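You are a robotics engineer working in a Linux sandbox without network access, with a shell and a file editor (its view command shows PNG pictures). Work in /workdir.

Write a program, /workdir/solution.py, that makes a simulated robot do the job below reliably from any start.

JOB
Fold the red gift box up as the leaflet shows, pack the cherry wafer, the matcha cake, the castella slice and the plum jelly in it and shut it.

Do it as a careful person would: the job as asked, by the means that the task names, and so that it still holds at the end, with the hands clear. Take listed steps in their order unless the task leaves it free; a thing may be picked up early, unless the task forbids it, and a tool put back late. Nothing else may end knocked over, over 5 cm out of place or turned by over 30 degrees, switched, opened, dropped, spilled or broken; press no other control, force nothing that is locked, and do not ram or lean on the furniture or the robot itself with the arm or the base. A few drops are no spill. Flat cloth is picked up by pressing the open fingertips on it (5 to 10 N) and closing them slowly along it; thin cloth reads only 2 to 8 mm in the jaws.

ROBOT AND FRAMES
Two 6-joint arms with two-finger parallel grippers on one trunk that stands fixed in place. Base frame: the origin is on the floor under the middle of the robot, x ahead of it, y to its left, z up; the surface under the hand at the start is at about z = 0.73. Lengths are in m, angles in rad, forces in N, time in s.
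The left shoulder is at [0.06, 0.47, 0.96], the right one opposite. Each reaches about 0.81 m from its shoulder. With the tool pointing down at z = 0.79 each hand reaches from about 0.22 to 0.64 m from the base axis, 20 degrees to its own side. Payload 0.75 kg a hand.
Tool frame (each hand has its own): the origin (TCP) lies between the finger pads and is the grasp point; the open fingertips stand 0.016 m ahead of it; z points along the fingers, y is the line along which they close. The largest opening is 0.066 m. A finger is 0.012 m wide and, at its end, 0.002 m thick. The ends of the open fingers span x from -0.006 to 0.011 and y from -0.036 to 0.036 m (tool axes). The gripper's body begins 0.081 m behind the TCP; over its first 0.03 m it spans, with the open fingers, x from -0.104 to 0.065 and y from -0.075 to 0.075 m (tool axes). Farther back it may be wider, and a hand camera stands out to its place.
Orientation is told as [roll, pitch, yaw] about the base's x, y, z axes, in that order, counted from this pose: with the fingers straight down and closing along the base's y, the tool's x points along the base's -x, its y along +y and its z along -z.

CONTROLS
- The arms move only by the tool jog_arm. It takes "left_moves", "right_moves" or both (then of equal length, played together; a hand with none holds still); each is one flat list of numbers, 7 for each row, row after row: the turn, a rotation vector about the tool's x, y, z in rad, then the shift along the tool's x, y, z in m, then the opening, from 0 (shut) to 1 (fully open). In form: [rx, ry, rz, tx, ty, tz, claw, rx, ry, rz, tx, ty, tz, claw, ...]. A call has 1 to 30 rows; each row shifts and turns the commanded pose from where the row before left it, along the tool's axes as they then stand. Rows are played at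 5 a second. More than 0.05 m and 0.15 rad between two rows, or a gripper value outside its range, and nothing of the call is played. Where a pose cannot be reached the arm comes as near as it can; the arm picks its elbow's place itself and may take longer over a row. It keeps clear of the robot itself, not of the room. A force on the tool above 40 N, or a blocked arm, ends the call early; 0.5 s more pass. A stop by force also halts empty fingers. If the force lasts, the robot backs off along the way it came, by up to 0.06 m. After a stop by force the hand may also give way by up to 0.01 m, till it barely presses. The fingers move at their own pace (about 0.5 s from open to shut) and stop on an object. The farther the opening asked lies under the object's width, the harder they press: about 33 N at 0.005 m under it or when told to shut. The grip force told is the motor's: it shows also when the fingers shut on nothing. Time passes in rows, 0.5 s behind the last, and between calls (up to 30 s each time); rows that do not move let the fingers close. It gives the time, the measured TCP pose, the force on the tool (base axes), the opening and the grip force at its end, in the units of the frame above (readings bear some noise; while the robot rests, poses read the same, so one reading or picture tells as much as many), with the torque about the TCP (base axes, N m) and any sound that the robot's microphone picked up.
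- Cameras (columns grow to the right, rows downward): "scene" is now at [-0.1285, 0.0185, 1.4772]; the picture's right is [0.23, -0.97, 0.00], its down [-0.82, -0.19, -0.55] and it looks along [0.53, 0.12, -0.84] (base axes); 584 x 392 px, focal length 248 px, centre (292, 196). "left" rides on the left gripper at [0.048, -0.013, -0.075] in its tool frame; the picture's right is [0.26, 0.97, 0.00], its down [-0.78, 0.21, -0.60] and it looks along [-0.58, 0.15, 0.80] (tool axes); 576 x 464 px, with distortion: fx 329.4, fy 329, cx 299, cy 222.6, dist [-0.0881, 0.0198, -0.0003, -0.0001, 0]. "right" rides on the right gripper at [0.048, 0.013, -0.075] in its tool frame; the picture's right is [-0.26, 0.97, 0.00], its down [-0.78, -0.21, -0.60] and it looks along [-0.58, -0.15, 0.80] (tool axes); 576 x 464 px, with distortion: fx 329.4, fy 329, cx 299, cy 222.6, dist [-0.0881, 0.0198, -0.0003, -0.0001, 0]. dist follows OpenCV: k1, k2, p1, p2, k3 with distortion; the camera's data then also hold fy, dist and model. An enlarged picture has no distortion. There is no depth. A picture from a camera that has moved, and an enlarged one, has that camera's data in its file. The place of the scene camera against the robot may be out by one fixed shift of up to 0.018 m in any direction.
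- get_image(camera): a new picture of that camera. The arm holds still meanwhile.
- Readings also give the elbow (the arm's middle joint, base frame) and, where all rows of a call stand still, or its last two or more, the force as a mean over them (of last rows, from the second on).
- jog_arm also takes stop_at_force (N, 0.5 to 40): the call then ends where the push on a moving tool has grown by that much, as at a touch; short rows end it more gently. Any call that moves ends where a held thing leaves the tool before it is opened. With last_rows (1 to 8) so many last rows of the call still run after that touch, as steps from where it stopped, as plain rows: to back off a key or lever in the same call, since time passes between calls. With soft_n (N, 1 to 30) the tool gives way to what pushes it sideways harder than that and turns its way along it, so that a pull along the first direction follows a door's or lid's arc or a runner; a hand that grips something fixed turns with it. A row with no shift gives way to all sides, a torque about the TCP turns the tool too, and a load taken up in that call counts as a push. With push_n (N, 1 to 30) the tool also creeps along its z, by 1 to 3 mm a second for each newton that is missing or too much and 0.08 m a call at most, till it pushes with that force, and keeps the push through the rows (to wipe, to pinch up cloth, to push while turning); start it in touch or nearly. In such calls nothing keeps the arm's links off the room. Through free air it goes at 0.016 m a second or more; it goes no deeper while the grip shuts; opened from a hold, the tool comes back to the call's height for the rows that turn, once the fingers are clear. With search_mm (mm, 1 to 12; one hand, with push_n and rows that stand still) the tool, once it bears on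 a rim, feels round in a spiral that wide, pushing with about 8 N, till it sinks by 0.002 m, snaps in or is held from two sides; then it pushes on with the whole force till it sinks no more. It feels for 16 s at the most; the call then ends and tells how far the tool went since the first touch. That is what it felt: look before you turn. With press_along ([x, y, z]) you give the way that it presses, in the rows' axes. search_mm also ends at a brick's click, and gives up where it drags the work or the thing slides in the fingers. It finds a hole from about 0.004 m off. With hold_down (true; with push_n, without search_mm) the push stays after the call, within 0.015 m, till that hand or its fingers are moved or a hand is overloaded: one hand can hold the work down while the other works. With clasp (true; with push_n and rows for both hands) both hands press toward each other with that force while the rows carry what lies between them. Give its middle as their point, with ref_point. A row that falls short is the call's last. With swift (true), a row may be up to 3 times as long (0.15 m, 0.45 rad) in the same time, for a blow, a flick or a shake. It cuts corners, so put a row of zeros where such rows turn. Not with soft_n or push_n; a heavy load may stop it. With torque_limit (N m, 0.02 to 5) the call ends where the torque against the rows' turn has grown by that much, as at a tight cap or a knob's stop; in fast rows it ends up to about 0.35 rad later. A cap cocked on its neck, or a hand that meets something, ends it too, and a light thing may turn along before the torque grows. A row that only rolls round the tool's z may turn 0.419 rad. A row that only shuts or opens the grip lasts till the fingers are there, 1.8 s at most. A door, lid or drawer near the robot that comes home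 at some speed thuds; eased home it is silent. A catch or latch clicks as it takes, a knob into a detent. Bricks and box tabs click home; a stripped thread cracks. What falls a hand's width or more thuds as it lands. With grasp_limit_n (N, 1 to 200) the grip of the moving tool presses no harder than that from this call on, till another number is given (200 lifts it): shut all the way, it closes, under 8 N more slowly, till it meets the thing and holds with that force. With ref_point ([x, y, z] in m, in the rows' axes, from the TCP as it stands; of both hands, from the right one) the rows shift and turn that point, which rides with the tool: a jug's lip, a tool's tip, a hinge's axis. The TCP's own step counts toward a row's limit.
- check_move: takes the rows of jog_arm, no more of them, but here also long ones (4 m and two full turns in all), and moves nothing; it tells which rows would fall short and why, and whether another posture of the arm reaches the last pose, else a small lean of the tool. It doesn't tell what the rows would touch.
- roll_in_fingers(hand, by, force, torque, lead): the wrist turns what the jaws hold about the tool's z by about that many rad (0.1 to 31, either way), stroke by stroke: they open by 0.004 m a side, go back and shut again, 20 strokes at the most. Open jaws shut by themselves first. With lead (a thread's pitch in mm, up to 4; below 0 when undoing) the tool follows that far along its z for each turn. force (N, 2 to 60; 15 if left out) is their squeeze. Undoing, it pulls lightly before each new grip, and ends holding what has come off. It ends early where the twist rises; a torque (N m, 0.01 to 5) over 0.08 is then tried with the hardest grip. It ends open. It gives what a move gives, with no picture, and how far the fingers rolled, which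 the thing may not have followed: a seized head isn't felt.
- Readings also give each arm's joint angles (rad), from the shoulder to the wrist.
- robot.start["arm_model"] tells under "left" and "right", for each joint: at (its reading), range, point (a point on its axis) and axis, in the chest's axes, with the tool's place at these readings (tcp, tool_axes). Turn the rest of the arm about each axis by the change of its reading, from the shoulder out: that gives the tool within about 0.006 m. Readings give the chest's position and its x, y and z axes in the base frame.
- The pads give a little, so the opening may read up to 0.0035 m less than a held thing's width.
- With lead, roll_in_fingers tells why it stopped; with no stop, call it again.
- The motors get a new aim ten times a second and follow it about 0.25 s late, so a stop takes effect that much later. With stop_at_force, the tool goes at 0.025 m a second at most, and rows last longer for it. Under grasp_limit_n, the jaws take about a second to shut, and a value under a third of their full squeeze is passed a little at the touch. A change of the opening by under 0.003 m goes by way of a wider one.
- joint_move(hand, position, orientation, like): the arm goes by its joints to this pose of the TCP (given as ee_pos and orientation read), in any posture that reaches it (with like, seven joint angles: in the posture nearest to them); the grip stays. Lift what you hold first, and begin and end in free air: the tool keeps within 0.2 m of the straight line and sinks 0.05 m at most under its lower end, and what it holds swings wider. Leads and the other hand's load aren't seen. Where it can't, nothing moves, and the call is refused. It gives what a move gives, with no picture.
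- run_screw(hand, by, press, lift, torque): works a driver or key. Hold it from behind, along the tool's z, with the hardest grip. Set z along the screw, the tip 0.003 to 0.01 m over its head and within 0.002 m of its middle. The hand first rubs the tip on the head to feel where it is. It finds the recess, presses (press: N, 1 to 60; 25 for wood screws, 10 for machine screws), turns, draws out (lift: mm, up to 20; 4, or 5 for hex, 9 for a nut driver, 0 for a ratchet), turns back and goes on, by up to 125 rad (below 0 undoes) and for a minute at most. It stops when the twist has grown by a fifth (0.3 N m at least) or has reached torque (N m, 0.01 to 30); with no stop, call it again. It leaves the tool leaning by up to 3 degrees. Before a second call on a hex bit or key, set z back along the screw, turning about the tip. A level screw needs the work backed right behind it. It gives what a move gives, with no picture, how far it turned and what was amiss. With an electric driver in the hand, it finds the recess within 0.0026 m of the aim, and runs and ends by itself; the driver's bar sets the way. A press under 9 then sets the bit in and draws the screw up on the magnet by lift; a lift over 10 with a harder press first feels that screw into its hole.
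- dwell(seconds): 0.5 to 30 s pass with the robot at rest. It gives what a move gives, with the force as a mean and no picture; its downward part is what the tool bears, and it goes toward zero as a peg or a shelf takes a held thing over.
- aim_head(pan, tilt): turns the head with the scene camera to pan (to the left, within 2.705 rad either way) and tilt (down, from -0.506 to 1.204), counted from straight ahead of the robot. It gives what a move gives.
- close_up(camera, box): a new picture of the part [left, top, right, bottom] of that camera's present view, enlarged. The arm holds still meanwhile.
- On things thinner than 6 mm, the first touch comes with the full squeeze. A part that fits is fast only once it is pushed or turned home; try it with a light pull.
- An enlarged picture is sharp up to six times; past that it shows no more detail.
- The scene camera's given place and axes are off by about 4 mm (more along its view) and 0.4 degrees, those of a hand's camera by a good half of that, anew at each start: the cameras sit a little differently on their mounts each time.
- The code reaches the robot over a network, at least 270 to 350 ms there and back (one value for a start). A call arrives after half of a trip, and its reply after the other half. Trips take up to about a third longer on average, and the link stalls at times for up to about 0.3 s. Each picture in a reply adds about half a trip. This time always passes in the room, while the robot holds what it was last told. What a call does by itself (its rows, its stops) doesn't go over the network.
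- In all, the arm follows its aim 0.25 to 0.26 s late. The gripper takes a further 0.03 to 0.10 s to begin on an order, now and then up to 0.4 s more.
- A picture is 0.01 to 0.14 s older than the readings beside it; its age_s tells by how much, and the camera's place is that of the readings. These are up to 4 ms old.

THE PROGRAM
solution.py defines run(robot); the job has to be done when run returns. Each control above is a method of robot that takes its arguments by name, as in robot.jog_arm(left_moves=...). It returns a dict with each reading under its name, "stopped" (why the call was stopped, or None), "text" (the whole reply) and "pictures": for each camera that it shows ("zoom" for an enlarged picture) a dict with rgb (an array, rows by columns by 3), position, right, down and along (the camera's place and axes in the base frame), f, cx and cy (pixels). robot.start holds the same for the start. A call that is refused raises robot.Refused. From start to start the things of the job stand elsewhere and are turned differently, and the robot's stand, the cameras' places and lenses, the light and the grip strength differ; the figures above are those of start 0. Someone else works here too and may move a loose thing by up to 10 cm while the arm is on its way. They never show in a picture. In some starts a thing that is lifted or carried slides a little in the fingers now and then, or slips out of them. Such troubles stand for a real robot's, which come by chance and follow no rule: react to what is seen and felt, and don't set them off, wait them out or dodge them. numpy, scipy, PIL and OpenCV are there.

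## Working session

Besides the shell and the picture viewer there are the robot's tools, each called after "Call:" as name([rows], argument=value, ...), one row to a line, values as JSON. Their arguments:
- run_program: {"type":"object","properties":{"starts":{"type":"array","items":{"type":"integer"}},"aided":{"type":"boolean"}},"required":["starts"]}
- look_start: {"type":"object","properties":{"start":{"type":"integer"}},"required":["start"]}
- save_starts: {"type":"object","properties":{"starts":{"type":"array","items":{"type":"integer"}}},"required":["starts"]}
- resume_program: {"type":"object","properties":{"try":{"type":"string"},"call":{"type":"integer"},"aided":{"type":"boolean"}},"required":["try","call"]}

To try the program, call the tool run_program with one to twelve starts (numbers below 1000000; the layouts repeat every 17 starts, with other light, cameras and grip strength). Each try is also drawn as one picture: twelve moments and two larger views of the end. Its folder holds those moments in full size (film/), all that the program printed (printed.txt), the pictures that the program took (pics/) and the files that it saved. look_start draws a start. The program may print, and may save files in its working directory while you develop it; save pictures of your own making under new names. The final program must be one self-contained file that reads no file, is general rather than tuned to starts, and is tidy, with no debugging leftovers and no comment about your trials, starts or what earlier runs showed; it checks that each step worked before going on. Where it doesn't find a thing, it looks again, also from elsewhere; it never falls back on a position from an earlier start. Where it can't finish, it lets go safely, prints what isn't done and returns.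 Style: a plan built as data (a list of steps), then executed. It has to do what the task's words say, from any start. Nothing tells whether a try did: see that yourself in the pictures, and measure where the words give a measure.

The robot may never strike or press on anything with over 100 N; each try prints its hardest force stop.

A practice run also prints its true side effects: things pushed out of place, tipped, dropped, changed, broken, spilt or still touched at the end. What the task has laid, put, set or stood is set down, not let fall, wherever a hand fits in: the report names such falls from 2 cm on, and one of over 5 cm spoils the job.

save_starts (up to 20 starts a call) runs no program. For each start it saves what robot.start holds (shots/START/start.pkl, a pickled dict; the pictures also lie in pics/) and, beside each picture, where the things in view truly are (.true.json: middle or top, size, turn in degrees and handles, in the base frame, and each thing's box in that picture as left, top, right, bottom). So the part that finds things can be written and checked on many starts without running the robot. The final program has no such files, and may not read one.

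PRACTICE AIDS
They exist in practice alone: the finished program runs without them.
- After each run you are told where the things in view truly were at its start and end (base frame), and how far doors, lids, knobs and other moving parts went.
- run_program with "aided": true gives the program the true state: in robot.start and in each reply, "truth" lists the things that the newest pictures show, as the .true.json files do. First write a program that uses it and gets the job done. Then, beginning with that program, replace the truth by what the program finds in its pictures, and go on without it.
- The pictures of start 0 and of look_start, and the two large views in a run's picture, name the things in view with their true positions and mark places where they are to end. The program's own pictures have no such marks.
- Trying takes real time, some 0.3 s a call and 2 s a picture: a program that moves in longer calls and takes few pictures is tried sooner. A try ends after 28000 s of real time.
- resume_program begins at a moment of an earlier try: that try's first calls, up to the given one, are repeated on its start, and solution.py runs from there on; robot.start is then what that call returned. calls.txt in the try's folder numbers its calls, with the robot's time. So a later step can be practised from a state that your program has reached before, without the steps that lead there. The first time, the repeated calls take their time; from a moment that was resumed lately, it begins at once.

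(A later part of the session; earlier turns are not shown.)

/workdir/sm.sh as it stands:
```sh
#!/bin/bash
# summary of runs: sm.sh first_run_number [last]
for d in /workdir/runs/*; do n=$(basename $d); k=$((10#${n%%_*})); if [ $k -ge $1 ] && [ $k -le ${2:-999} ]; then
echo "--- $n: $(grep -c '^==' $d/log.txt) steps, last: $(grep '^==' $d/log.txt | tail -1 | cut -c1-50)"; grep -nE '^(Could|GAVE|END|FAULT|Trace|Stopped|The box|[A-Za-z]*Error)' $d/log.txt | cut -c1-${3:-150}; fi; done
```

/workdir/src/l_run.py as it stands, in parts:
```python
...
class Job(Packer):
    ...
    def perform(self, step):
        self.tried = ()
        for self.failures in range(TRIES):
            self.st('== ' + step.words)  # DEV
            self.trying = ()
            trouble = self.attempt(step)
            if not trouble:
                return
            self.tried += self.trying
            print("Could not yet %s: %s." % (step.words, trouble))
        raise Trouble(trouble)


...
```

```bash
cd /workdir; ./sm.sh 81 81 105 | grep -v "loosen the near side: the pictures" | sed 's/Could not yet //;s/the pictures don.t show it done/NOT DONE/' | awk '{k=$0; sub(/^[0-9]+:/,"",k); if(k==p){c++} else {if(c>0)print "   (+"c")"; c=0; print}; p=k}'; grep -c "loosen the near side: the" runs/081*/log.txt | sed 's/.*start//' | tr '\n' ' '
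```

```text
--- 081_start47: 26 steps, last: == shut the lid 1724 #643  box [0.363, 0.069, 0.73
106:FAULT stopped in row 28 (left hand): the held thing left the tool; the commanded pose is now the meas
205:pack the castella slice: the castella slice is not where it was.
259:END cpu 179 1780 #667  box [0.365, 0.069, 0.731] 175 tilt 0; plum j [0.4, 0.028, 0.742] -94 tilt 0; w
--- 081_start48: 25 steps, last: == shut the lid 1468 #564  box [0.369, -0.062, 0.7
228:END cpu 148 1532 #590  box [0.368, -0.06, 0.731] 7 tilt 0; plum j [0.406, -0.094, 0.742] -175 tilt 0;
--- 081_start50: 25 steps, last: == shut the lid 1534 #587  box [0.344, -0.051, 0.7
242:END cpu 161 1612 #620  box [0.358, -0.062, 0.731] 1 tilt 0; plum j [0.393, -0.098, 0.742] -92 tilt 0;
--- 081_start51: 31 steps, last: == raise the back wall 1776 #669  box [0.394, -0.0
222:raise the back wall: NOT DONE.
   (+3)
242:raise the back wall: the box has been moved.
250:raise the back wall: NOT DONE.
   (+2)
261:GAVE UP raise the back wall NOT DONE
--- 081_start52: 26 steps, last: == shut the lid 1534 #587  box [0.382, -0.067, 0.7
166:FAULT stopped in row 9 (left hand): the held thing left the tool; the commanded pose is now the measu
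167:FAULT stopped in row 1 (left hand): the force on the tool passed its limit at 40 N (the readings are 
170:pack the cherry wafer: a move ended early (stopped in row 1 (left hand): the force on t
247:END cpu 151 1589 #611  box [0.383, -0.067, 0.731] 9 tilt 0; plum j [0.422, -0.093, 0.742] -171 tilt 0
--- 081_start53: 26 steps, last: == shut the lid 1631 #603  box [0.381, -0.055, 0.7
107:FAULT stopped in row 28 (right hand): the held thing left the tool; the commanded pose is now the mea
108:FAULT stopped in row 1 (right hand): the held thing left the tool; the commanded pose is now the meas
109:FAULT stopped in row 3 (right hand): the held thing left the tool; the commanded pose is now the meas
246:END cpu 164 1687 #627  box [0.383, -0.053, 0.731] 7 tilt 0; plum j [0.422, -0.086, 0.742] 94 tilt 0; 
--- 081_start54: 28 steps, last: == pack the castella slice 1898 #776  box [0.326, 
162:FAULT stopped in row 15 (left hand): the held thing left the tool; the commanded pose is now the meas
165:pack the cherry wafer: a move ended early (stopped in row 15 (left hand): the held thin
203:pack the castella slice: DROPPED on purpose.
216:pack the castella slice: the jaws could not take the castella slice.
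   (+6)
294:GAVE UP pack the castella slice the jaws could not take the castella slice
--- 081_start55: 24 steps, last: == stand the near wing up 1570 #567  box [0.47, -0
146:stand the near wing up: the left hand did not get under the near wing.
   (+7)
201:GAVE UP stand the near wing up the left hand did not get under the near wing
--- 081_start56: 24 steps, last: == shut the lid 1416 #542  box [0.348, -0.043, 0.7
227:END cpu 135 1471 #566  box [0.349, -0.043, 0.731] 6 tilt 0; plum j [0.39, -0.076, 0.742] -170 tilt 0;
--- 081_start58: 38 steps, last: == shut the lid 2654 #1001  box [0.441, 0.044, 0.7
224:raise the back wall: NOT DONE.
   (+5)
281:shut the lid: NOT DONE.
   (+1)
312:FAULT stopped in row 5 (left hand): the force on the tool passed its limit at 40 N (the readings are 
316:shut the lid: a move ended early (stopped in row 5 (left hand): the force on the tool p
337:shut the lid: NOT DONE.
   (+2)
406:FAULT stopped in row 13 (right hand): the force on the tool passed its limit at 40 N (the readings ar
410:shut the lid: a move ended early (stopped in row 13 (right hand): the force on the tool
422:FAULT stopped in row 13 (right hand): the force on the tool passed its limit at 44 N (the readings ar
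426:shut the lid: a move ended early (stopped in row 13 (right hand): the force on the tool
427:GAVE UP shut the lid a move ended early (stopped in row 13 (right hand): the force on the tool passed
--- 081_start59: 26 steps, last: == shut the lid 1677 #634  box [0.357, 0.127, 0.73
215:pack the plum jelly: the plum jelly is not where it was.
256:END cpu 177 1733 #658  box [0.362, 0.125, 0.731] -156 tilt 0; plum j [0.41, 0.103, 0.742] 115 tilt 0;
--- 081_start62: 19 steps, last: == roll the inner wall over 1356 #524  box [0.364,
100:FAULT stopped in row 4 (left hand): the force on the tool passed its limit at 40 N (the readings are 
102:roll the inner wall over: a move ended early (stopped in row 4 (left hand): the force o
107:FAULT stopped in row 7 (right hand): the force on the tool passed its limit at 40 N (the readings are
109:roll the inner wall over: a move ended early (stopped in row 7 (right hand): the force 
127:FAULT stopped in row 4 (left hand): the held thing left the tool; the commanded pose is now the measu
130:roll the inner wall over: NOT DONE.
134:FAULT stopped in row 7 (left hand): the force on the tool passed its limit at 40 N (the readings are 
136:roll the inner wall over: a move ended early (stopped in row 7 (left hand): the force o
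149:FAULT stopped in row 7 (left hand): the held thing left the tool; the commanded pose is now the measu
151:FAULT stopped in row 3 (left hand): the held thing left the tool; the commanded pose is now the measu
155:roll the inner wall over: NOT DONE.
160:FAULT stopped in row 7 (left hand): the force on the tool passed its limit at 40 N (the readings are 
162:roll the inner wall over: a move ended early (stopped in row 7 (left hand): the force o
177:roll the inner wall over: NOT DONE.
182:FAULT stopped in row 4 (left hand): the force on the tool passed its limit at 40 N (the readings are 
184:roll the inner wall over: a move ended early (stopped in row 4 (left hand): the force o
185:GAVE UP roll the inner wall over a move ended early (stopped in row 4 (left hand): the force on the t
47/log.txt:1 48/log.txt:1 50/log.txt:1 51/log.txt:1 52/log.txt:1 53/log.txt:2 54/log.txt:0 55/log.txt:4 56/log.txt:0 58/log.txt:1 59/log.txt:1 62/log.txt:1 
```

```bash
cd /workdir; wc -l src/*.py; cat src/j_steps.py
```

```text
    96 src/a_geometry.py
   368 src/b_arm.py
   302 src/c_vision.py
    92 src/d_calibrate.py
   125 src/e_robot.py
    95 src/f_box.py
   157 src/f_sight.py
   186 src/g_ways.py
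   137 src/h_plan.py
   168 src/i_work.py
   341 src/j_steps.py
   232 src/k_pack.py
    97 src/l_run.py
  2396 total
from i_work import *  # DEV
# ----------------------------------------------------------------- folding

SPRING = 0.585              # a crease comes back to this share of the farthest that it was bent
HOLD = 5.0                  # seconds for which a crease is held bent
RIDGE = -76                 # v of the doubled front wall's inner edge
# Tucking the flap in: the lid's angle, the flap's, and the push on the flap (N).
TUCK = ((68, 65, 1.5), (68, 78, 2.5), (68, 92, 3.0), (68, 104, 3.5), (74, 104, 3.5), (80, 104, 3.5))


class Folder(Handler):
    """The steps that fold the box."""

    def wait(self, seconds):
        self.hands.take(self.robot.dwell(seconds=seconds))

    def expect(self, angles):
        self.box = self.box.bent(angles)

    def tipper(self, name, pivot, angle, spots=(50,)):
        """The move that pinches a standing side and tips the box about a line across it."""
        def build(box, wall, spot, along, lean):
            grip = Crease(box, wall, name, spot, along, lean).holding(box.angles[wall])
            return [grip, box.tipped(grip, pivot, angle * (1 + 0.2 * min(self.failures, 2)))]

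        walls = [wall for wall in ("near side", "far side") if self.box.angles[wall] > 35]
        return Move(name, build, walls, spots, BOTH, LEANS)

    def lifter(self, name, panel, spots, top):
        """The move that takes a panel whose edge is held off the table and bends it up."""
        def build(box, *option):
            crease = Crease(box, panel, name, *option)
            return crease.slip_under() + crease.scoop() + crease.bend(SCOOP, top)

        return Move(name, build, spots, BOTH, (-40, -20, 0, 20, 40))

    def scoop_up(self, panel, tipper, lifter):
        """One hand tips the box, the other takes the panel that this lifts off the table."""
        self.seize(tipper)
        crease = Crease(self.box, panel, lifter.hand, *lifter.option)
        level, tipped = tipper.path(self.box)
        self.approach(lifter.hand, lifter.path(self.box))
        self.hands.move({tipper.hand: tipped})
        self.st('tipped', tipper.hand)  # DEV
        self.hands.move({lifter.hand: crease.slip_under()})
        self.hands.move({tipper.hand: level})
        self.hands.move({lifter.hand: crease.scoop()})
        self.st('scoop', lifter.hand)  # DEV
        if not self.holds(lifter.hand):
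            raise Trouble("the %s hand did not get under the %s" % (lifter.hand, panel))
        return crease

    def heave(self):
        """One hand holds the near side down while the other swings the blank up, so that the side keeps a bend."""
        front, lid, top = self.box.front_hand, self.box.lid_hand, 52

        def build(box, *option):
            return Crease(box, "far side", front, *option).heave(top)

        lifter = self.lifter(lid, "near side", (-40, 0, 40), 70)
        teams = [(Move(front, build, [spot], BOTH), Move(lid, pressing, [-116], [spot + 15], (8, 22), (-90, -120)),
                  lifter) for spot in (-50, -25, 0)]
        swing, hold, _ = self.stage(*teams)
        path = swing.path(self.box)
        self.press(hold, 15)
        self.approach(front, path)
        still = self.hands[lid].way
        self.hands.move({front: path, lid: [still] * 4 + [still.but(force=still.force - path[6].force / 2)]})
        self.wait(HOLD)
        self.st('heaved', front)  # DEV
        free = path[8].but(force=np.zeros(3))
        self.hands.move({front: path[:7:-1] + [free, free.but(0.015 * self.box.basis[:, 0])],
                         lid: [self.hands[lid].way] * 5 + [still]})
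        self.st('down', front)  # DEV
        self.hands.move({lid: still.but(0.015 * UP, force=np.zeros(3), speed=0.02)})
        self.rest(front)
        self.expect({"near side": 21.0})

    def stand_up(self, crease, top):
        """Bend a pinched panel to this angle and let it go where it will rest."""
        self.hands.move({crease.hand: crease.bend(SCOOP, top)})
        self.wait(HOLD)
        self.hands.move({crease.hand: crease.bend(top, SPRING * top)})
        self.let_go(crease.hand)
        self.expect({crease.name: SPRING * top})
        self.st('free', crease.hand)  # DEV

    def crease_hard(self, panel, top, teams):
        """One hand pins the card while the other lays a standing panel over to this angle and holds it there.

        For each hand, teams gives the spots along the crease for it, and the points for the other hand."""
        def build(box, *option):
            return Crease(box, panel, *option).flatten(box.angles[panel], top)

        move, hold = self.stage(*((Move(hand, build, [hand], spots, BOTH, LEANS), self.holder(OTHER[hand], us, vs))
                                  for hand, (spots, us, vs) in teams.items()))
        self.press(hold, 12)
        path = move.path(self.box)
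        self.approach(move.hand, path)
        self.hands.move({move.hand: path})
        crease, arm = Crease(self.box, panel, *move.option), self.hands[move.hand]
        for _ in range(6):
            self.wait(1.5)
            short = top - crease.angle_under(*arm.tip(arm.way.at))
            self.st('short %.1f' % short, move.hand)  # DEV
            if short < 2:
                break
            self.hands.move({move.hand: arm.way.but(force=arm.way.force - min(0.25 * short, 2.5) * UP)})
        self.wait(HOLD - 1.5)
        self.st('over', move.hand)  # DEV
        back = [way.but(force=np.zeros(3)) for way in build(self.box.bent({panel: SPRING * top}), *move.option)[::-1]]
        self.hands.move({move.hand: back})
        self.expect({panel: SPRING * top})
        self.st('free', move.hand)  # DEV

    def crease_side(self, panel):
        away = -np.sign(PANELS[panel][1][0])
        self.crease_hard(panel, 155, {self.box.front_hand: ((-50, -25), (50 * away,), (45, 70)),
                                      self.box.lid_hand: ((25, 50), (50 * away,), (-45, -70))})
        self.expect({panel.replace("side", ear): -32.0 for ear in ("front ear", "back ear")})

    def fold_near_side(self):
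        lifter, hold = self.stage((self.lifter(self.box.lid_hand, "near side", (0, 40), 70),
                                   self.holder(self.box.front_hand, (60, 116), (-10, 20))))
        crease = Crease(self.box, "near side", lifter.hand, *lifter.option)
        self.press(hold, 10)
        self.approach(lifter.hand, lifter.path(self.box))
        set_at = self.box.angles["near side"]
        self.hands.move({lifter.hand: crease.slip_under(set_at, 7, 5.5) + crease.lift(set_at)})
        self.st('scoop', lifter.hand)  # DEV
        if not self.holds(lifter.hand):
            raise Trouble("the %s hand did not get under the near side" % lifter.hand)
        self.rest(hold.hand)
        self.stand_up(crease, 110)

    def fold_far_side(self):
        tipper = self.tipper(self.box.lid_hand, 134, 7)
        lifter = self.lifter(self.box.front_hand, "far side", (-55, -30), 90)
        self.stage((tipper, lifter))
        crease = self.scoop_up("far side", tipper, lifter)
        self.let_go(tipper.hand)
        self.rest(tipper.hand)
        self.stand_up(crease, 110)

    def fold_ear(self, panel):
        """One hand pins the card while the other turns an ear so far in that it will rest square to its side."""
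        front, lid = self.box.front_hand, self.box.lid_hand
        top = (147 if "front" in panel else 158) + 2 * min(self.failures, 3)

        def build(box, facing):
            return ear_ways(box, panel, facing, box.angles[panel], top)

        fold, hold = self.stage((Move(front, build, BOTH), self.holder(lid, (0,), (170, 210))),
                                (Move(lid, build, BOTH), self.holder(front, (0,), (-160,))))
        hand = fold.hand
        self.press(hold, 10)
        self.seize(fold)
        self.hands.move({hand: fold.path(self.box)})
        self.wait(HOLD)
        self.st('fold', hand)  # DEV
        self.hands.move({hand: ear_ways(self.box, panel, *fold.option, top, SPRING * top)})
        self.let_go(hand)
        self.expect({panel: SPRING * top})
        self.st('free', hand)  # DEV

    def raise_front(self):
        tipper = self.tipper(self.box.lid_hand, 82, 5)
        lifter = self.lifter(self.box.front_hand, "front wall", (-40, 0, 40), 92)
        self.stage((tipper, lifter))
        crease = self.scoop_up("front wall", tipper, lifter)
        self.hands.move({lifter.hand: crease.bend(SCOOP, 92)})
        self.wait(HOLD)
        self.st('front', lifter.hand)  # DEV
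        self.hands.move({lifter.hand: crease.bend(92, 60)})
        self.let_go(lifter.hand)
        self.let_go(tipper.hand)
        self.expect({"front wall": SPRING * 90})

    def roll_front(self):
        """One hand rolls the inner wall over the ears; the other pins the floor, then presses the tabs home."""
        front, lid = self.box.front_hand, self.box.lid_hand
        bent = self.box.angles["wall top"] + self.box.angles["inner wall"] > 45

        def build(box, *option):
            return Crease(box, "front wall", front, *option).roll(bent)

        move, top = self.stage(*((Move(front, build, [25 * side], BOTH, LEANS),
                                  Move(lid, topping, [-65 * side], (10, 25, 40), (0, 15, 30), BOTH, [RIDGE]))
                                 for side in BOTH))
        crease, path = Crease(self.box, "front wall", front, *move.option), move.path(self.box)
        hold = self.holder(lid, (0,), (50, 70))
        self.choose([Move(front, lambda box: path), hold])
        self.press(hold, 12)
        self.approach(front, path)
        self.hands.heard = ""
        self.hands.move({front: path})
        self.expect({"front wall": SPRING * 90, "wall top": 45.0, "inner wall": 60.0})
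        self.wait(2.0)
        self.st('rolled', front)  # DEV
        self.hands.move({front: crease.work_down()})
        for _ in range(4):
            self.hands.move({front: crease.squeeze()})
            self.st('squeezed', front)  # DEV
            if self.hands[front].width < 10.5 * MM:
                break
        else:
            raise Trouble("the inner wall did not close on the front wall")
        self.press(top, 12)
        for grip, force in ((6, 15), (3, 18), (2, 20), (2, 22)):
            self.bear_down(top, force)
            self.hands.move({front: [self.hands[front].way] * 5}, grasp_limit_n=grip)
            self.st('pressed', front, lid)  # DEV
            if "click" in self.hands.heard:
                break
        self.hands.move({front: [crease.way(4, 12, crease.upright(90), 16)] * 3})
        self.wait(2.0)
        self.st('opened', front, lid)  # DEV
        self.bear_down(top, 0)
        self.rest(lid)
        self.let_go(front)

    def rolled(self):
        """Whether the front wall stands by itself; its tabs are to have clicked, if they can be brought to."""
        return self.box.angles["front wall"] > 78 and ("click" in self.hands.heard or self.failures > 1)

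    def bear_down(self, top, force):
        """The fingertips on the front wall press with another force; if they slide off it, they are set on anew."""
        arm = self.hands[top.hand]
        self.hands.move({top.hand: arm.way.but(force=-force * UP)})
        tip = Way(*arm.tip())
        if tip.p[2] < arm.way.p[2] - 0.012:
            print('  slid off', np.round(self.box.basis.T @ (tip.p - arm.way.p) * 1e3))  # DEV
            side = np.sign((tip.p - arm.way.p) @ self.box.basis[:, 1])
            self.hands.move({top.hand: tip.but(0.008 * side * self.box.basis[:, 1], speed=0.04)})
            self.hands.move({top.hand: arm.way.but(p=vec(*arm.way.p[:2], CLEAR - 0.03), speed=0.1)})
            top.option = (*top.option[:4], top.option[4] - 3 * side)
            if force:
                self.press(top, 12)

    def press_tabs(self):
        """The fingertips press on the doubled front wall, at other spots until its tabs have been heard to click."""
        self.expect(ROLLED)
        self.locked = tuple(ROLLED)
        top, = self.stage(*([Move(name, topping, (-50, 0, 50), (0, 20), (-15, 0, 15), BOTH, [RIDGE])]
                            for name in HANDS))
        for shift in (0, 3, -2, 5):
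            top.option = (*top.option[:4], RIDGE + shift)
            self.press(top, 14)
            for force in (20, 26, 0):
                self.bear_down(top, force)
                self.wait(1.0)
                self.st('tabs', top.hand)  # DEV
            if "click" in self.hands.heard:
                return
        print("The tabs were not heard to click.")

    def fold_lid_panel(self, panel):
        """The box is tipped onto its front edge, so that a wing or the flap can be taken and stood up."""
        tipper = self.tipper(self.box.front_hand, -82, -5 if panel == "flap" else -7, (0, 40))
        lifter = self.lifter(self.box.lid_hand, panel, (-20, 0, 20), 100)
        self.stage((tipper, lifter))
        crease = self.scoop_up(panel, tipper, lifter)
        self.let_go(tipper.hand)
        self.rest(tipper.hand)
        self.stand_up(crease, 95 if panel == "flap" else 110)

    def crease_wing(self, panel):
        u = PANELS[panel][1][0]
        self.crease_hard(panel, 165, {self.box.lid_hand: ((0, 20), (-0.5 * u, 0), (145,))})

    def raise_lid(self):
        """One hand holds the box by a side, the other gets under the lid's end and carries it up."""
        front, lid = self.box.front_hand, self.box.lid_hand

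        def build(box, *option):
            return Crease(box, "back wall", lid, *option).raise_lid()

        tipper, lifter = self.stage((self.tipper(front, -82, -5, (-30,)),
                                     Move(lid, build, (-30, 0, 30), BOTH, (-20, 0, 20))))
        self.seize(tipper)
        level, tipped = tipper.path(self.box)
        path = lifter.path(self.box)
        self.approach(lid, path)
        self.hands.move({front: tipped})
        self.hands.move({lid: path[:3]})
        self.hands.move({front: level.but(force=-6 * UP)})
        self.hands.move({lid: path[3:]})
        self.wait(2.0)
        self.st('held', front, lid)  # DEV
        self.hands.move({lid: path[-2:6:-1]})
        self.leave(lid)
        self.let_go(front)
        self.expect({"back wall": 53.0, "lid": 4.0})

    def press_lid(self):
        """The fingertips press a lid that is all but shut down by its front edge."""
        top, = self.stage(*([Move(name, topping, (-30, 30), (0, 20), (-15, 0, 15), BOTH, [-55])] for name in HANDS))
        way = top.path(self.box)[0]
        self.approach(top.hand, [way.but(0.07 * UP), way])
        self.hands.move({top.hand: [way, way.but(force=-(8 + self.failures) * UP), way]})

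    def shut_lid(self):
        """One hand pushes the lid over; the other first backs the box, then folds the flap in."""
        front, lid, angles = self.box.front_hand, self.box.lid_hand, self.box.angles
        if angles["back wall"] + angles["lid"] > 150:
            return self.press_lid()

        def pushing(box, *option):
            crease = Crease(box, "back wall", lid, 0, *option)
            return crease.shut_lid(angles["back wall"], angles["lid"]) + [crease.astride(a) for a in (70, 80, 90)]

        def tucking(box, *option):
            crease, flap = Crease(box, "back wall", front, 0, *option), angles["flap"]
            return [crease.way(168, 24, crease.upright(135)), crease.on_flap(50, flap, 12).but(speed=0.15),
                    crease.on_flap(56, flap), crease.on_flap(62, flap), crease.on_flap(68, flap, 0, 0.5)] + [
                        crease.on_flap(a, max(b, flap), 0, load) for a, b, load in TUCK]

        push, tuck = self.stage((Move(lid, pushing, BOTH, (-20, 0, 20)), Move(front, tucking, BOTH, (-20, 0, 20))))
        crease = Crease(self.box, "back wall", lid, 0, *push.option)
        path, (stop, *folds) = push.path(self.box), tuck.path(self.box)
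        self.approach(front, [stop.backed(), stop, *folds])
        self.hands.move({front: [stop.backed(), stop]})
        self.approach(lid, path)
        self.hands.move({lid: path[:-3]})
        self.expect({"back wall": 55.0, "lid": 35.0})
        self.st('astride', lid)  # DEV
        out = stop.but(crease.basis @ vec(40, 0, 30) * MM)
        self.hands.move({front: [out, out.but(0.1 * UP, speed=0.15), *folds[:4]]})
        self.st('flap', lid, front)  # DEV
        for (angle, _, _), way in zip(TUCK, folds[4:]):
            self.hands.move({lid: crease.astride(angle - 4), front: way})
            self.st('tuck', lid, front)  # DEV
        self.hands.move({lid: crease.astride(80, 3)})
        self.hands.move({front: folds[-1].but(crease.basis @ vec(25, 0, 12) * MM, force=np.zeros(3))})
        self.st('off', lid, front)  # DEV
        for angle, load in ((85, 4), (90, 6), (90, 10)):
            self.hands.move({lid: crease.astride(angle, load)})
        self.rest(front)
        self.st('down', lid)  # DEV
        self.hands.move({lid: crease.astride(90, 0).but(0.02 * UP, speed=0.02)})
        self.expect({"back wall": 90.0, "lid": 90.0, "flap": 88.0})
```

```bash
cd /workdir; cat src/i_work.py src/h_plan.py
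```

```text
from h_plan import *  # DEV
# ---------------------------------------------------------------- handling

CLEAR = 0.86                # fingertips this high pass over the box and the trays
LEANS = (-30, -15, 0, 15, 30)
BOTH = (1, -1)
DRAG = 9.0                  # N with which the fingertips press on the blank to slide it
ROLLED = {"front wall": 90.0, "wall top": 89.0, "inner wall": 91.0, "near front ear": 90.0, "far front ear": 90.0}


class Handler(Planner):
    """Finding, holding, pinching and sliding the box."""

    box = room = None
    misfit = 0.0            # how well the box's drawing suited the last picture of it
    locked = ()             # creases that the front wall holds fast

    def locate(self, scanned=()):
        """Find the box and what stands round it anew; the scanned creases may be at any angle."""
        self.rest(*HANDS)
        box, fits = self.box, []
        loose = [name for name in PANELS if name not in ("floor", *self.locked)]
        for _ in range(3):
            scene = self.picture("scene")
            if fits:
                box = Sight(scene).search(self.box, 40)
                scanned = [name for name in loose if name in scanned or abs(box.angles[name]) > 10]
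            chain = [name for name in ("back wall", "lid") if name in scanned]
            reach = [box.bent(dict(zip(chain, angles))).rim() for angles in product((0, 90), repeat=len(chain))]
            sight = Sight(self.close_up(np.vstack([box.rim(), *reach]), 14))
            guesses = [sight.search(box, 12)] + ([sight.scan(box, chain)] if chain else [])
            if "front wall" in scanned and box.angles["wall top"] > 20:
                guesses.append(sight.search(box.bent(ROLLED), 12))
            box = min((sight.fit(guess, loose, scanned) for guess in guesses), key=sight.cost)
            fits.append((sight.misfit(box), box))
            self.saw(sight, box, loose, scanned)  # DEV
            if fits[-1][0] < 0.015:
                break
        misfit, box = min(fits, key=lambda fit: fit[0])
        if misfit > 0.08:
            raise Trouble("the box is not to be seen")
        self.box, self.room = box, Room(scene, [box.outline(name) for name in PANELS])
        self.misfit = misfit

    def approach(self, name, path):
        """Swing a hand to above the start of a path; the first hand to come checks that the box is still there."""
        first, check = path[0], all(map(self.rests, HANDS))
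        self.leave(name)
        self.hands.swing(name, [first.but(p=vec(*first.p[:2], max(first.p[2], CLEAR - 0.03)), force=np.zeros(3)),
                                *path])
        if check and Sight(self.close_up(self.box.rim())).misfit(self.box) > self.misfit + 0.03:
            raise Trouble("the box has been moved")

    def leave(self, name):
        """Take a hand up and out of the work."""
        way = self.hands[name].way
        if way.p[2] < CLEAR - 0.035:
            free = way.but(force=np.zeros(3), speed=0.1)
            back = way.backed()
            self.hands.move({name: [free, back, back.but(p=vec(*back.p[:2], CLEAR - 0.03), speed=0.2)]})

    def rests(self, name):
        return np.linalg.norm(self.hands[name].way.p - self.rest_way(name).p) < 0.04

    def rest(self, *names):
        for name in names:
            if not self.rests(name):
                self.leave(name)
                self.hands.swing(name, [self.rest_way(name)])
            if self.hands[name].doubtful:
                self.hands.jump(name, self.rest_way(name))

    def retreat(self):
        """Let go and take both hands out of the work, whatever has happened."""
        for action, name in product((self.let_go, self.rest), HANDS):
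            try:
                if self.hands[name].adrift:
                    self.hands.jump(name, self.hands[name].way.but(0.05 * UP))
                if not self.rests(name):
                    action(name)
            except (Trouble, self.robot.Refused):
                if action == self.rest:
                    self.hands.jump(name, self.rest_way(name))

    def holder(self, name, us, vs):
        """The move that holds the card down at one of some points."""
        headings = (-60, -30, 0) if name == self.box.lid_hand else (0, 30, 60)
        return Move(name, pressing, us, vs, (8, 22, 36), headings)

    def press(self, move, force):
        way = move.path(self.box)[0]
        self.approach(move.hand, [way])
        self.hands.move({move.hand: [way.but(0.01 * UP, speed=0.2), way, way.but(force=-force * UP)]})

    def holds(self, name, thickness=CARD):
        """Whether the jaws lie flat on card of this thickness; if they sit askew they take a new grip."""
        arm = self.hands[name]
        for _ in range(2):
            if arm.width < thickness + 0.7 * MM:
                break
            shut = arm.way.but(p=arm.way.p + arm.way.rot @ (TIP - arm.way.at), at=TIP)
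            self.hands.move({name: [shut.but(gap=thickness + 0.014)] * 3 + [shut] * 2})
        return thickness - 2 * MM < arm.width < thickness + 0.7 * MM

    def seize(self, move, thickness=CARD):
        """Pinch the panel at the start of a move's path."""
        path = move.path(self.box)
        grip = path[0]
        wide = grip.but(gap=0.04)
        before = wide.backed()
        self.approach(move.hand, [before, *path])
        self.hands.move({move.hand: [before, wide, grip, grip]})
        if not self.holds(move.hand, thickness):
            raise Trouble("the %s hand did not get hold of the card" % move.hand)

    def let_go(self, name):
        way = self.hands[name].way
        self.hands.move({name: [way.but(gap=max(way.gap, 0.035))] * 2}, grasp_limit_n=200)
        self.leave(name)

    def slide(self, place):
        """Slide the box to a place by one of its standing sides."""
        def build(box, wall, spot, along, lean, hand):
            return [Crease(box.at(box.place + s * (place - box.place)), wall, hand, spot, along, lean)
                    .holding(box.angles[wall]) for s in np.linspace(0, 1, 6)]

        walls = [wall for wall in ("near side", "far side") if self.box.angles[wall] > 35]
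        moves = [Move(name, build, walls, (-40, 0, 40), BOTH, LEANS, [name]) for name in HANDS]
        move = min(moves, key=lambda move: self.choose([move]))
        print('  slide', move.option, round(self.choose([move]), 1))  # DEV
        self.seize(move)
        path = move.path(self.box)
        self.hands.move({move.hand: path + path[-1:]})
        self.box = self.box.at(place)
        self.let_go(move.hand)

    def drag(self, place):
        """Slide the flat blank to a place with both hands pressing on it."""
        start = self.box.place

        def build(box, u, v, lean, heading):
            return [pressing(box.at(start + s * (place - start)), u, v, lean, heading)[0].but(speed=0.06)
                    for s in np.linspace(0, 1, 5)]

        moves = [self.holder(self.box.front_hand, (-50, 0, 50), (-150, -100)),
                 self.holder(self.box.lid_hand, (-50, 0, 50), (150, 220))]
        for move in moves:
            move.build = build
        print('  drag', self.choose(moves), [m.option for m in moves])  # DEV
        for move in moves:
            self.press(move, DRAG)
        paths = {move.hand: move.path(self.box) for move in moves}
        self.hands.move({name: [way.but(force=DRAG * (0.35 * unit(path[-1].p - path[0].p + 1e-9) - UP)) for way in path]
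                         + [path[-1].but(force=-DRAG * UP)] for name, path in paths.items()})
        self.box = self.box.at(place)

    def stage(self, *teams):
        """Bring the box to where one of some teams of moves has it easy; gives that team, with its options chosen."""
        for _ in range(5):
            place = self.best_place(teams)
            if place is None:
                break
            (self.slide if self.box.angles["near side"] > 35 else self.drag)(place)
            self.locate()
        team = min(teams, key=self.choose)
        print('  staged', round(self.choose(team), 1), [(m.hand[0], *m.option) for m in team])  # DEV
        self.trying = tuple((move.hand, move.option) for move in team)
        return team
from g_ways import *  # DEV
# --------------------------------------------------- choosing how and where

# The gripper as balls: middles in tool axes and radii (mm).
BALLS = np.array([(-2, 0, -10, 14), (-5, 0, -35, 24), (-5, 0, -65, 30), (0, -55, -96, 23), (0, 0, -96, 30),
                  (0, 55, -96, 23), (55, 0, -72, 24), (-76, 0, -115, 33), (0, 0, -140, 40), (0, 0, -200, 35)]) * MM
FOREARM = 0.045
SLAB = (0.178, 0.845)       # the robot's own top plate ends at this x and lies under this z
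# Places that the box may be slid to: x, y and yaw.
PLACES = np.array(list(product(np.arange(0.34, 0.49, 0.02), np.arange(-0.16, 0.11, 0.02),
                               np.radians(np.arange(-35, 21, 5)))))


def balls(tcp, rot):
    """Middles of the balls that make up the gripper."""
    return tcp[..., None, :] + BALLS[:, :3] @ np.swapaxes(rot, -1, -2)


def body(arm, tcp, rot):
    """Middles and radii of the balls that make up a gripper and its forearm along a path."""
    hand = balls(tcp, rot)
    wrist, elbow = hand[:, -1:], arm.elbow(arm.postures(tcp, rot)[0][0])[:, None]
    middles = np.concatenate([hand, wrist + vec(0.15, 0.3, 0.5, 0.75)[:, None] * (elbow - wrist)], 1)
    return middles.reshape(-1, 3), np.tile(np.r_[BALLS[:, 3], [FOREARM] * 4], len(tcp))


def crowding(first, second):
    """How near two bodies come (over 1 is doubtful)."""
    return excess((cdist(first[0], second[0]) - first[1][:, None] - second[1]).min(), 0.035, 0.015)


class Move:
    """A hand's part in a step: build(box, *option) gives its path for each of some options."""

    def __init__(self, hand, build, *choices):
        self.hand, self.build, self.options = hand, build, list(product(*choices))
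        self.option = self.options[0]

    def path(self, box):
        return self.build(box, *self.option)

    def trials(self, box):
        """The tool poses of each option, with those of coming and going."""
        paths = (self.build(box, *option) for option in self.options)
        return [poses([path[0].backed(), *path, path[-1].backed()]) for path in paths]


class Planner(Bench):
    """Picks, for the moves of a step, their options and the box's place so that the arms work at ease."""

    failures = 0            # how often the present step has failed
    tried = trying = ()     # the hands and options with which it has failed, and those in use now

    def strain(self, name, tcp, rot):
        """How ill paths of tool poses suit an arm, the robot's own body and the table (over 1 is doubtful)."""
        middles = balls(tcp, rot)
        slab = (np.maximum(middles[..., 0] - SLAB[0], middles[..., 2] - SLAB[1]) - BALLS[:, 3]).min((-1, -2))
        table = (middles[..., 2] - TABLE - BALLS[:, 3])[..., 3:].min((-1, -2))
        things = self.room.gap(middles, BALLS[:, 3]).min((-1, -2))
        return (self.hands[name].postures(tcp, rot)[1].min(0) + excess(slab, 0.015, 0.002)
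                + excess(table, 0.015, 0.004) + excess(things, 0.012, 0.002))

    def shifted(self, places):
        """Rotations and shifts that take the box from where it lies to each of some places."""
        side = self.box.side
        spins = turns(UP, side * (places[:, 2] - self.box.place[2]))
        return spins, places * (1, side, 0) + TABLE * UP - spins @ self.box.origin

    def rims(self, places):
        """Points along the card's edges with the box at each of some places."""
        spins, shifts = self.shifted(places)
        return self.box.rim(6) @ np.swapaxes(spins, 1, 2) + shifts[:, None]

    def cramp(self, places):
        """How ill the box fits on the table at each of some places (over 1 is doubtful)."""
        points, lid = self.rims(places), places[:, 0] - 0.2 * np.sin(places[:, 2])
        return (excess(self.room.gap(points).min(1), 0.02, 0.008) + excess(points[..., 0].min(1), 0.2, 0.19)
                + excess(np.minimum(places[:, 0], lid + 0.02) - self.room.front, 0.08, 0.06))

    def brushing(self, starts, ends):
        """How much the box brushes other things on its straight ways between places (over 1 is doubtful)."""
        near = [excess(self.room.gap(self.rims(starts + s * (ends - starts))).min(1), 0.016, 0.005)
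                for s in np.linspace(0.05, 0.95, 10)]
        return np.mean(near, 0) * np.linalg.norm((ends - starts) * (1, 1, 0.3), axis=1) / 0.02

    def way_to(self, place):
        """The place to slide the box to first, so that on its way to another it passes what stands on the table."""
        here = self.box.place[None]
        if self.brushing(here, place)[0] < 0.5:
            return place
        stops = np.vstack([place, PLACES[self.cramp(PLACES) < 1.5]])
        cost = sum(self.brushing(end, stops) + np.linalg.norm((stops - end) * (2, 2, 0.4), axis=1)
                   for end in (here, place))
        print('  via', np.round(cost[0], 1), np.round(cost.min(), 1), np.round(stops[cost.argmin()] * (1, 1, 57.3), 3))  # DEV
        return place if cost[0] < cost.min() + 0.4 else stops[cost.argmin()]

    def weigh(self, moves, places, extra):
        """The least cost of some moves, with the place of the box and the options that give it."""
        spins, shifts = self.shifted(places)
        paths = [[(tcp @ np.swapaxes(spins, 1, 2) + shifts[:, None], spins[:, None] @ rot)
                  for tcp, rot in move.trials(self.box)] for move in moves]
        picks = np.array(list(product(*(range(len(own)) for own in paths))))
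        total = extra + sum(np.array([self.strain(move.hand, *path) + 0.3 * self.tried.count((move.hand, option))
                                      for path, option in zip(own, move.options)])[pick]
                            for move, own, pick in zip(moves, paths, picks.T))
        best = (np.inf, None, None)
        for pick, place in zip(*np.unravel_index(np.argsort(total, None)[:1500], total.shape)):
            cost = total[pick, place]
            if cost >= best[0]:
                break
            if len(moves) > 1:
                cost += crowding(*(body(self.hands[move.hand], own[k][0][place], own[k][1][place])
                                   for move, own, k in zip(moves[:2], paths, picks[pick])))
            if cost < best[0]:
                best = (cost, places[place], [move.options[k] for move, k in zip(moves, picks[pick])])
        return best

    def choose(self, moves):
        """Give some moves their best options for the box where it lies; gives their cost."""
        cost, _, options = self.weigh(moves, self.box.place[None], 0.0)
        for move, option in zip(moves, options):
            move.option = option
        return cost

    def best_place(self, teams):
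        """A place for the box that suits one of some teams of moves better than the present one, if there is any."""
        here = min(map(self.choose, teams))
        fit = self.cramp(PLACES)
        places, fit = PLACES[fit < 1.5], fit[fit < 1.5]
        if here < 0.7 or not len(places):
            return None
        away = places - self.box.place
        fit += np.linalg.norm(away * (2, 2, 0.4), axis=1)
        fit += np.minimum(self.brushing(self.box.place, places) / 2, 0.5)
        cost, place, _ = min((self.weigh(team, places, fit) for team in teams), key=lambda best: best[0])
        print('  place', round(here, 1), '->', round(cost, 1), np.round(place * (1, 1, 57.3), 3))  # DEV
        return self.way_to(place) if cost < here - 0.5 else None
```

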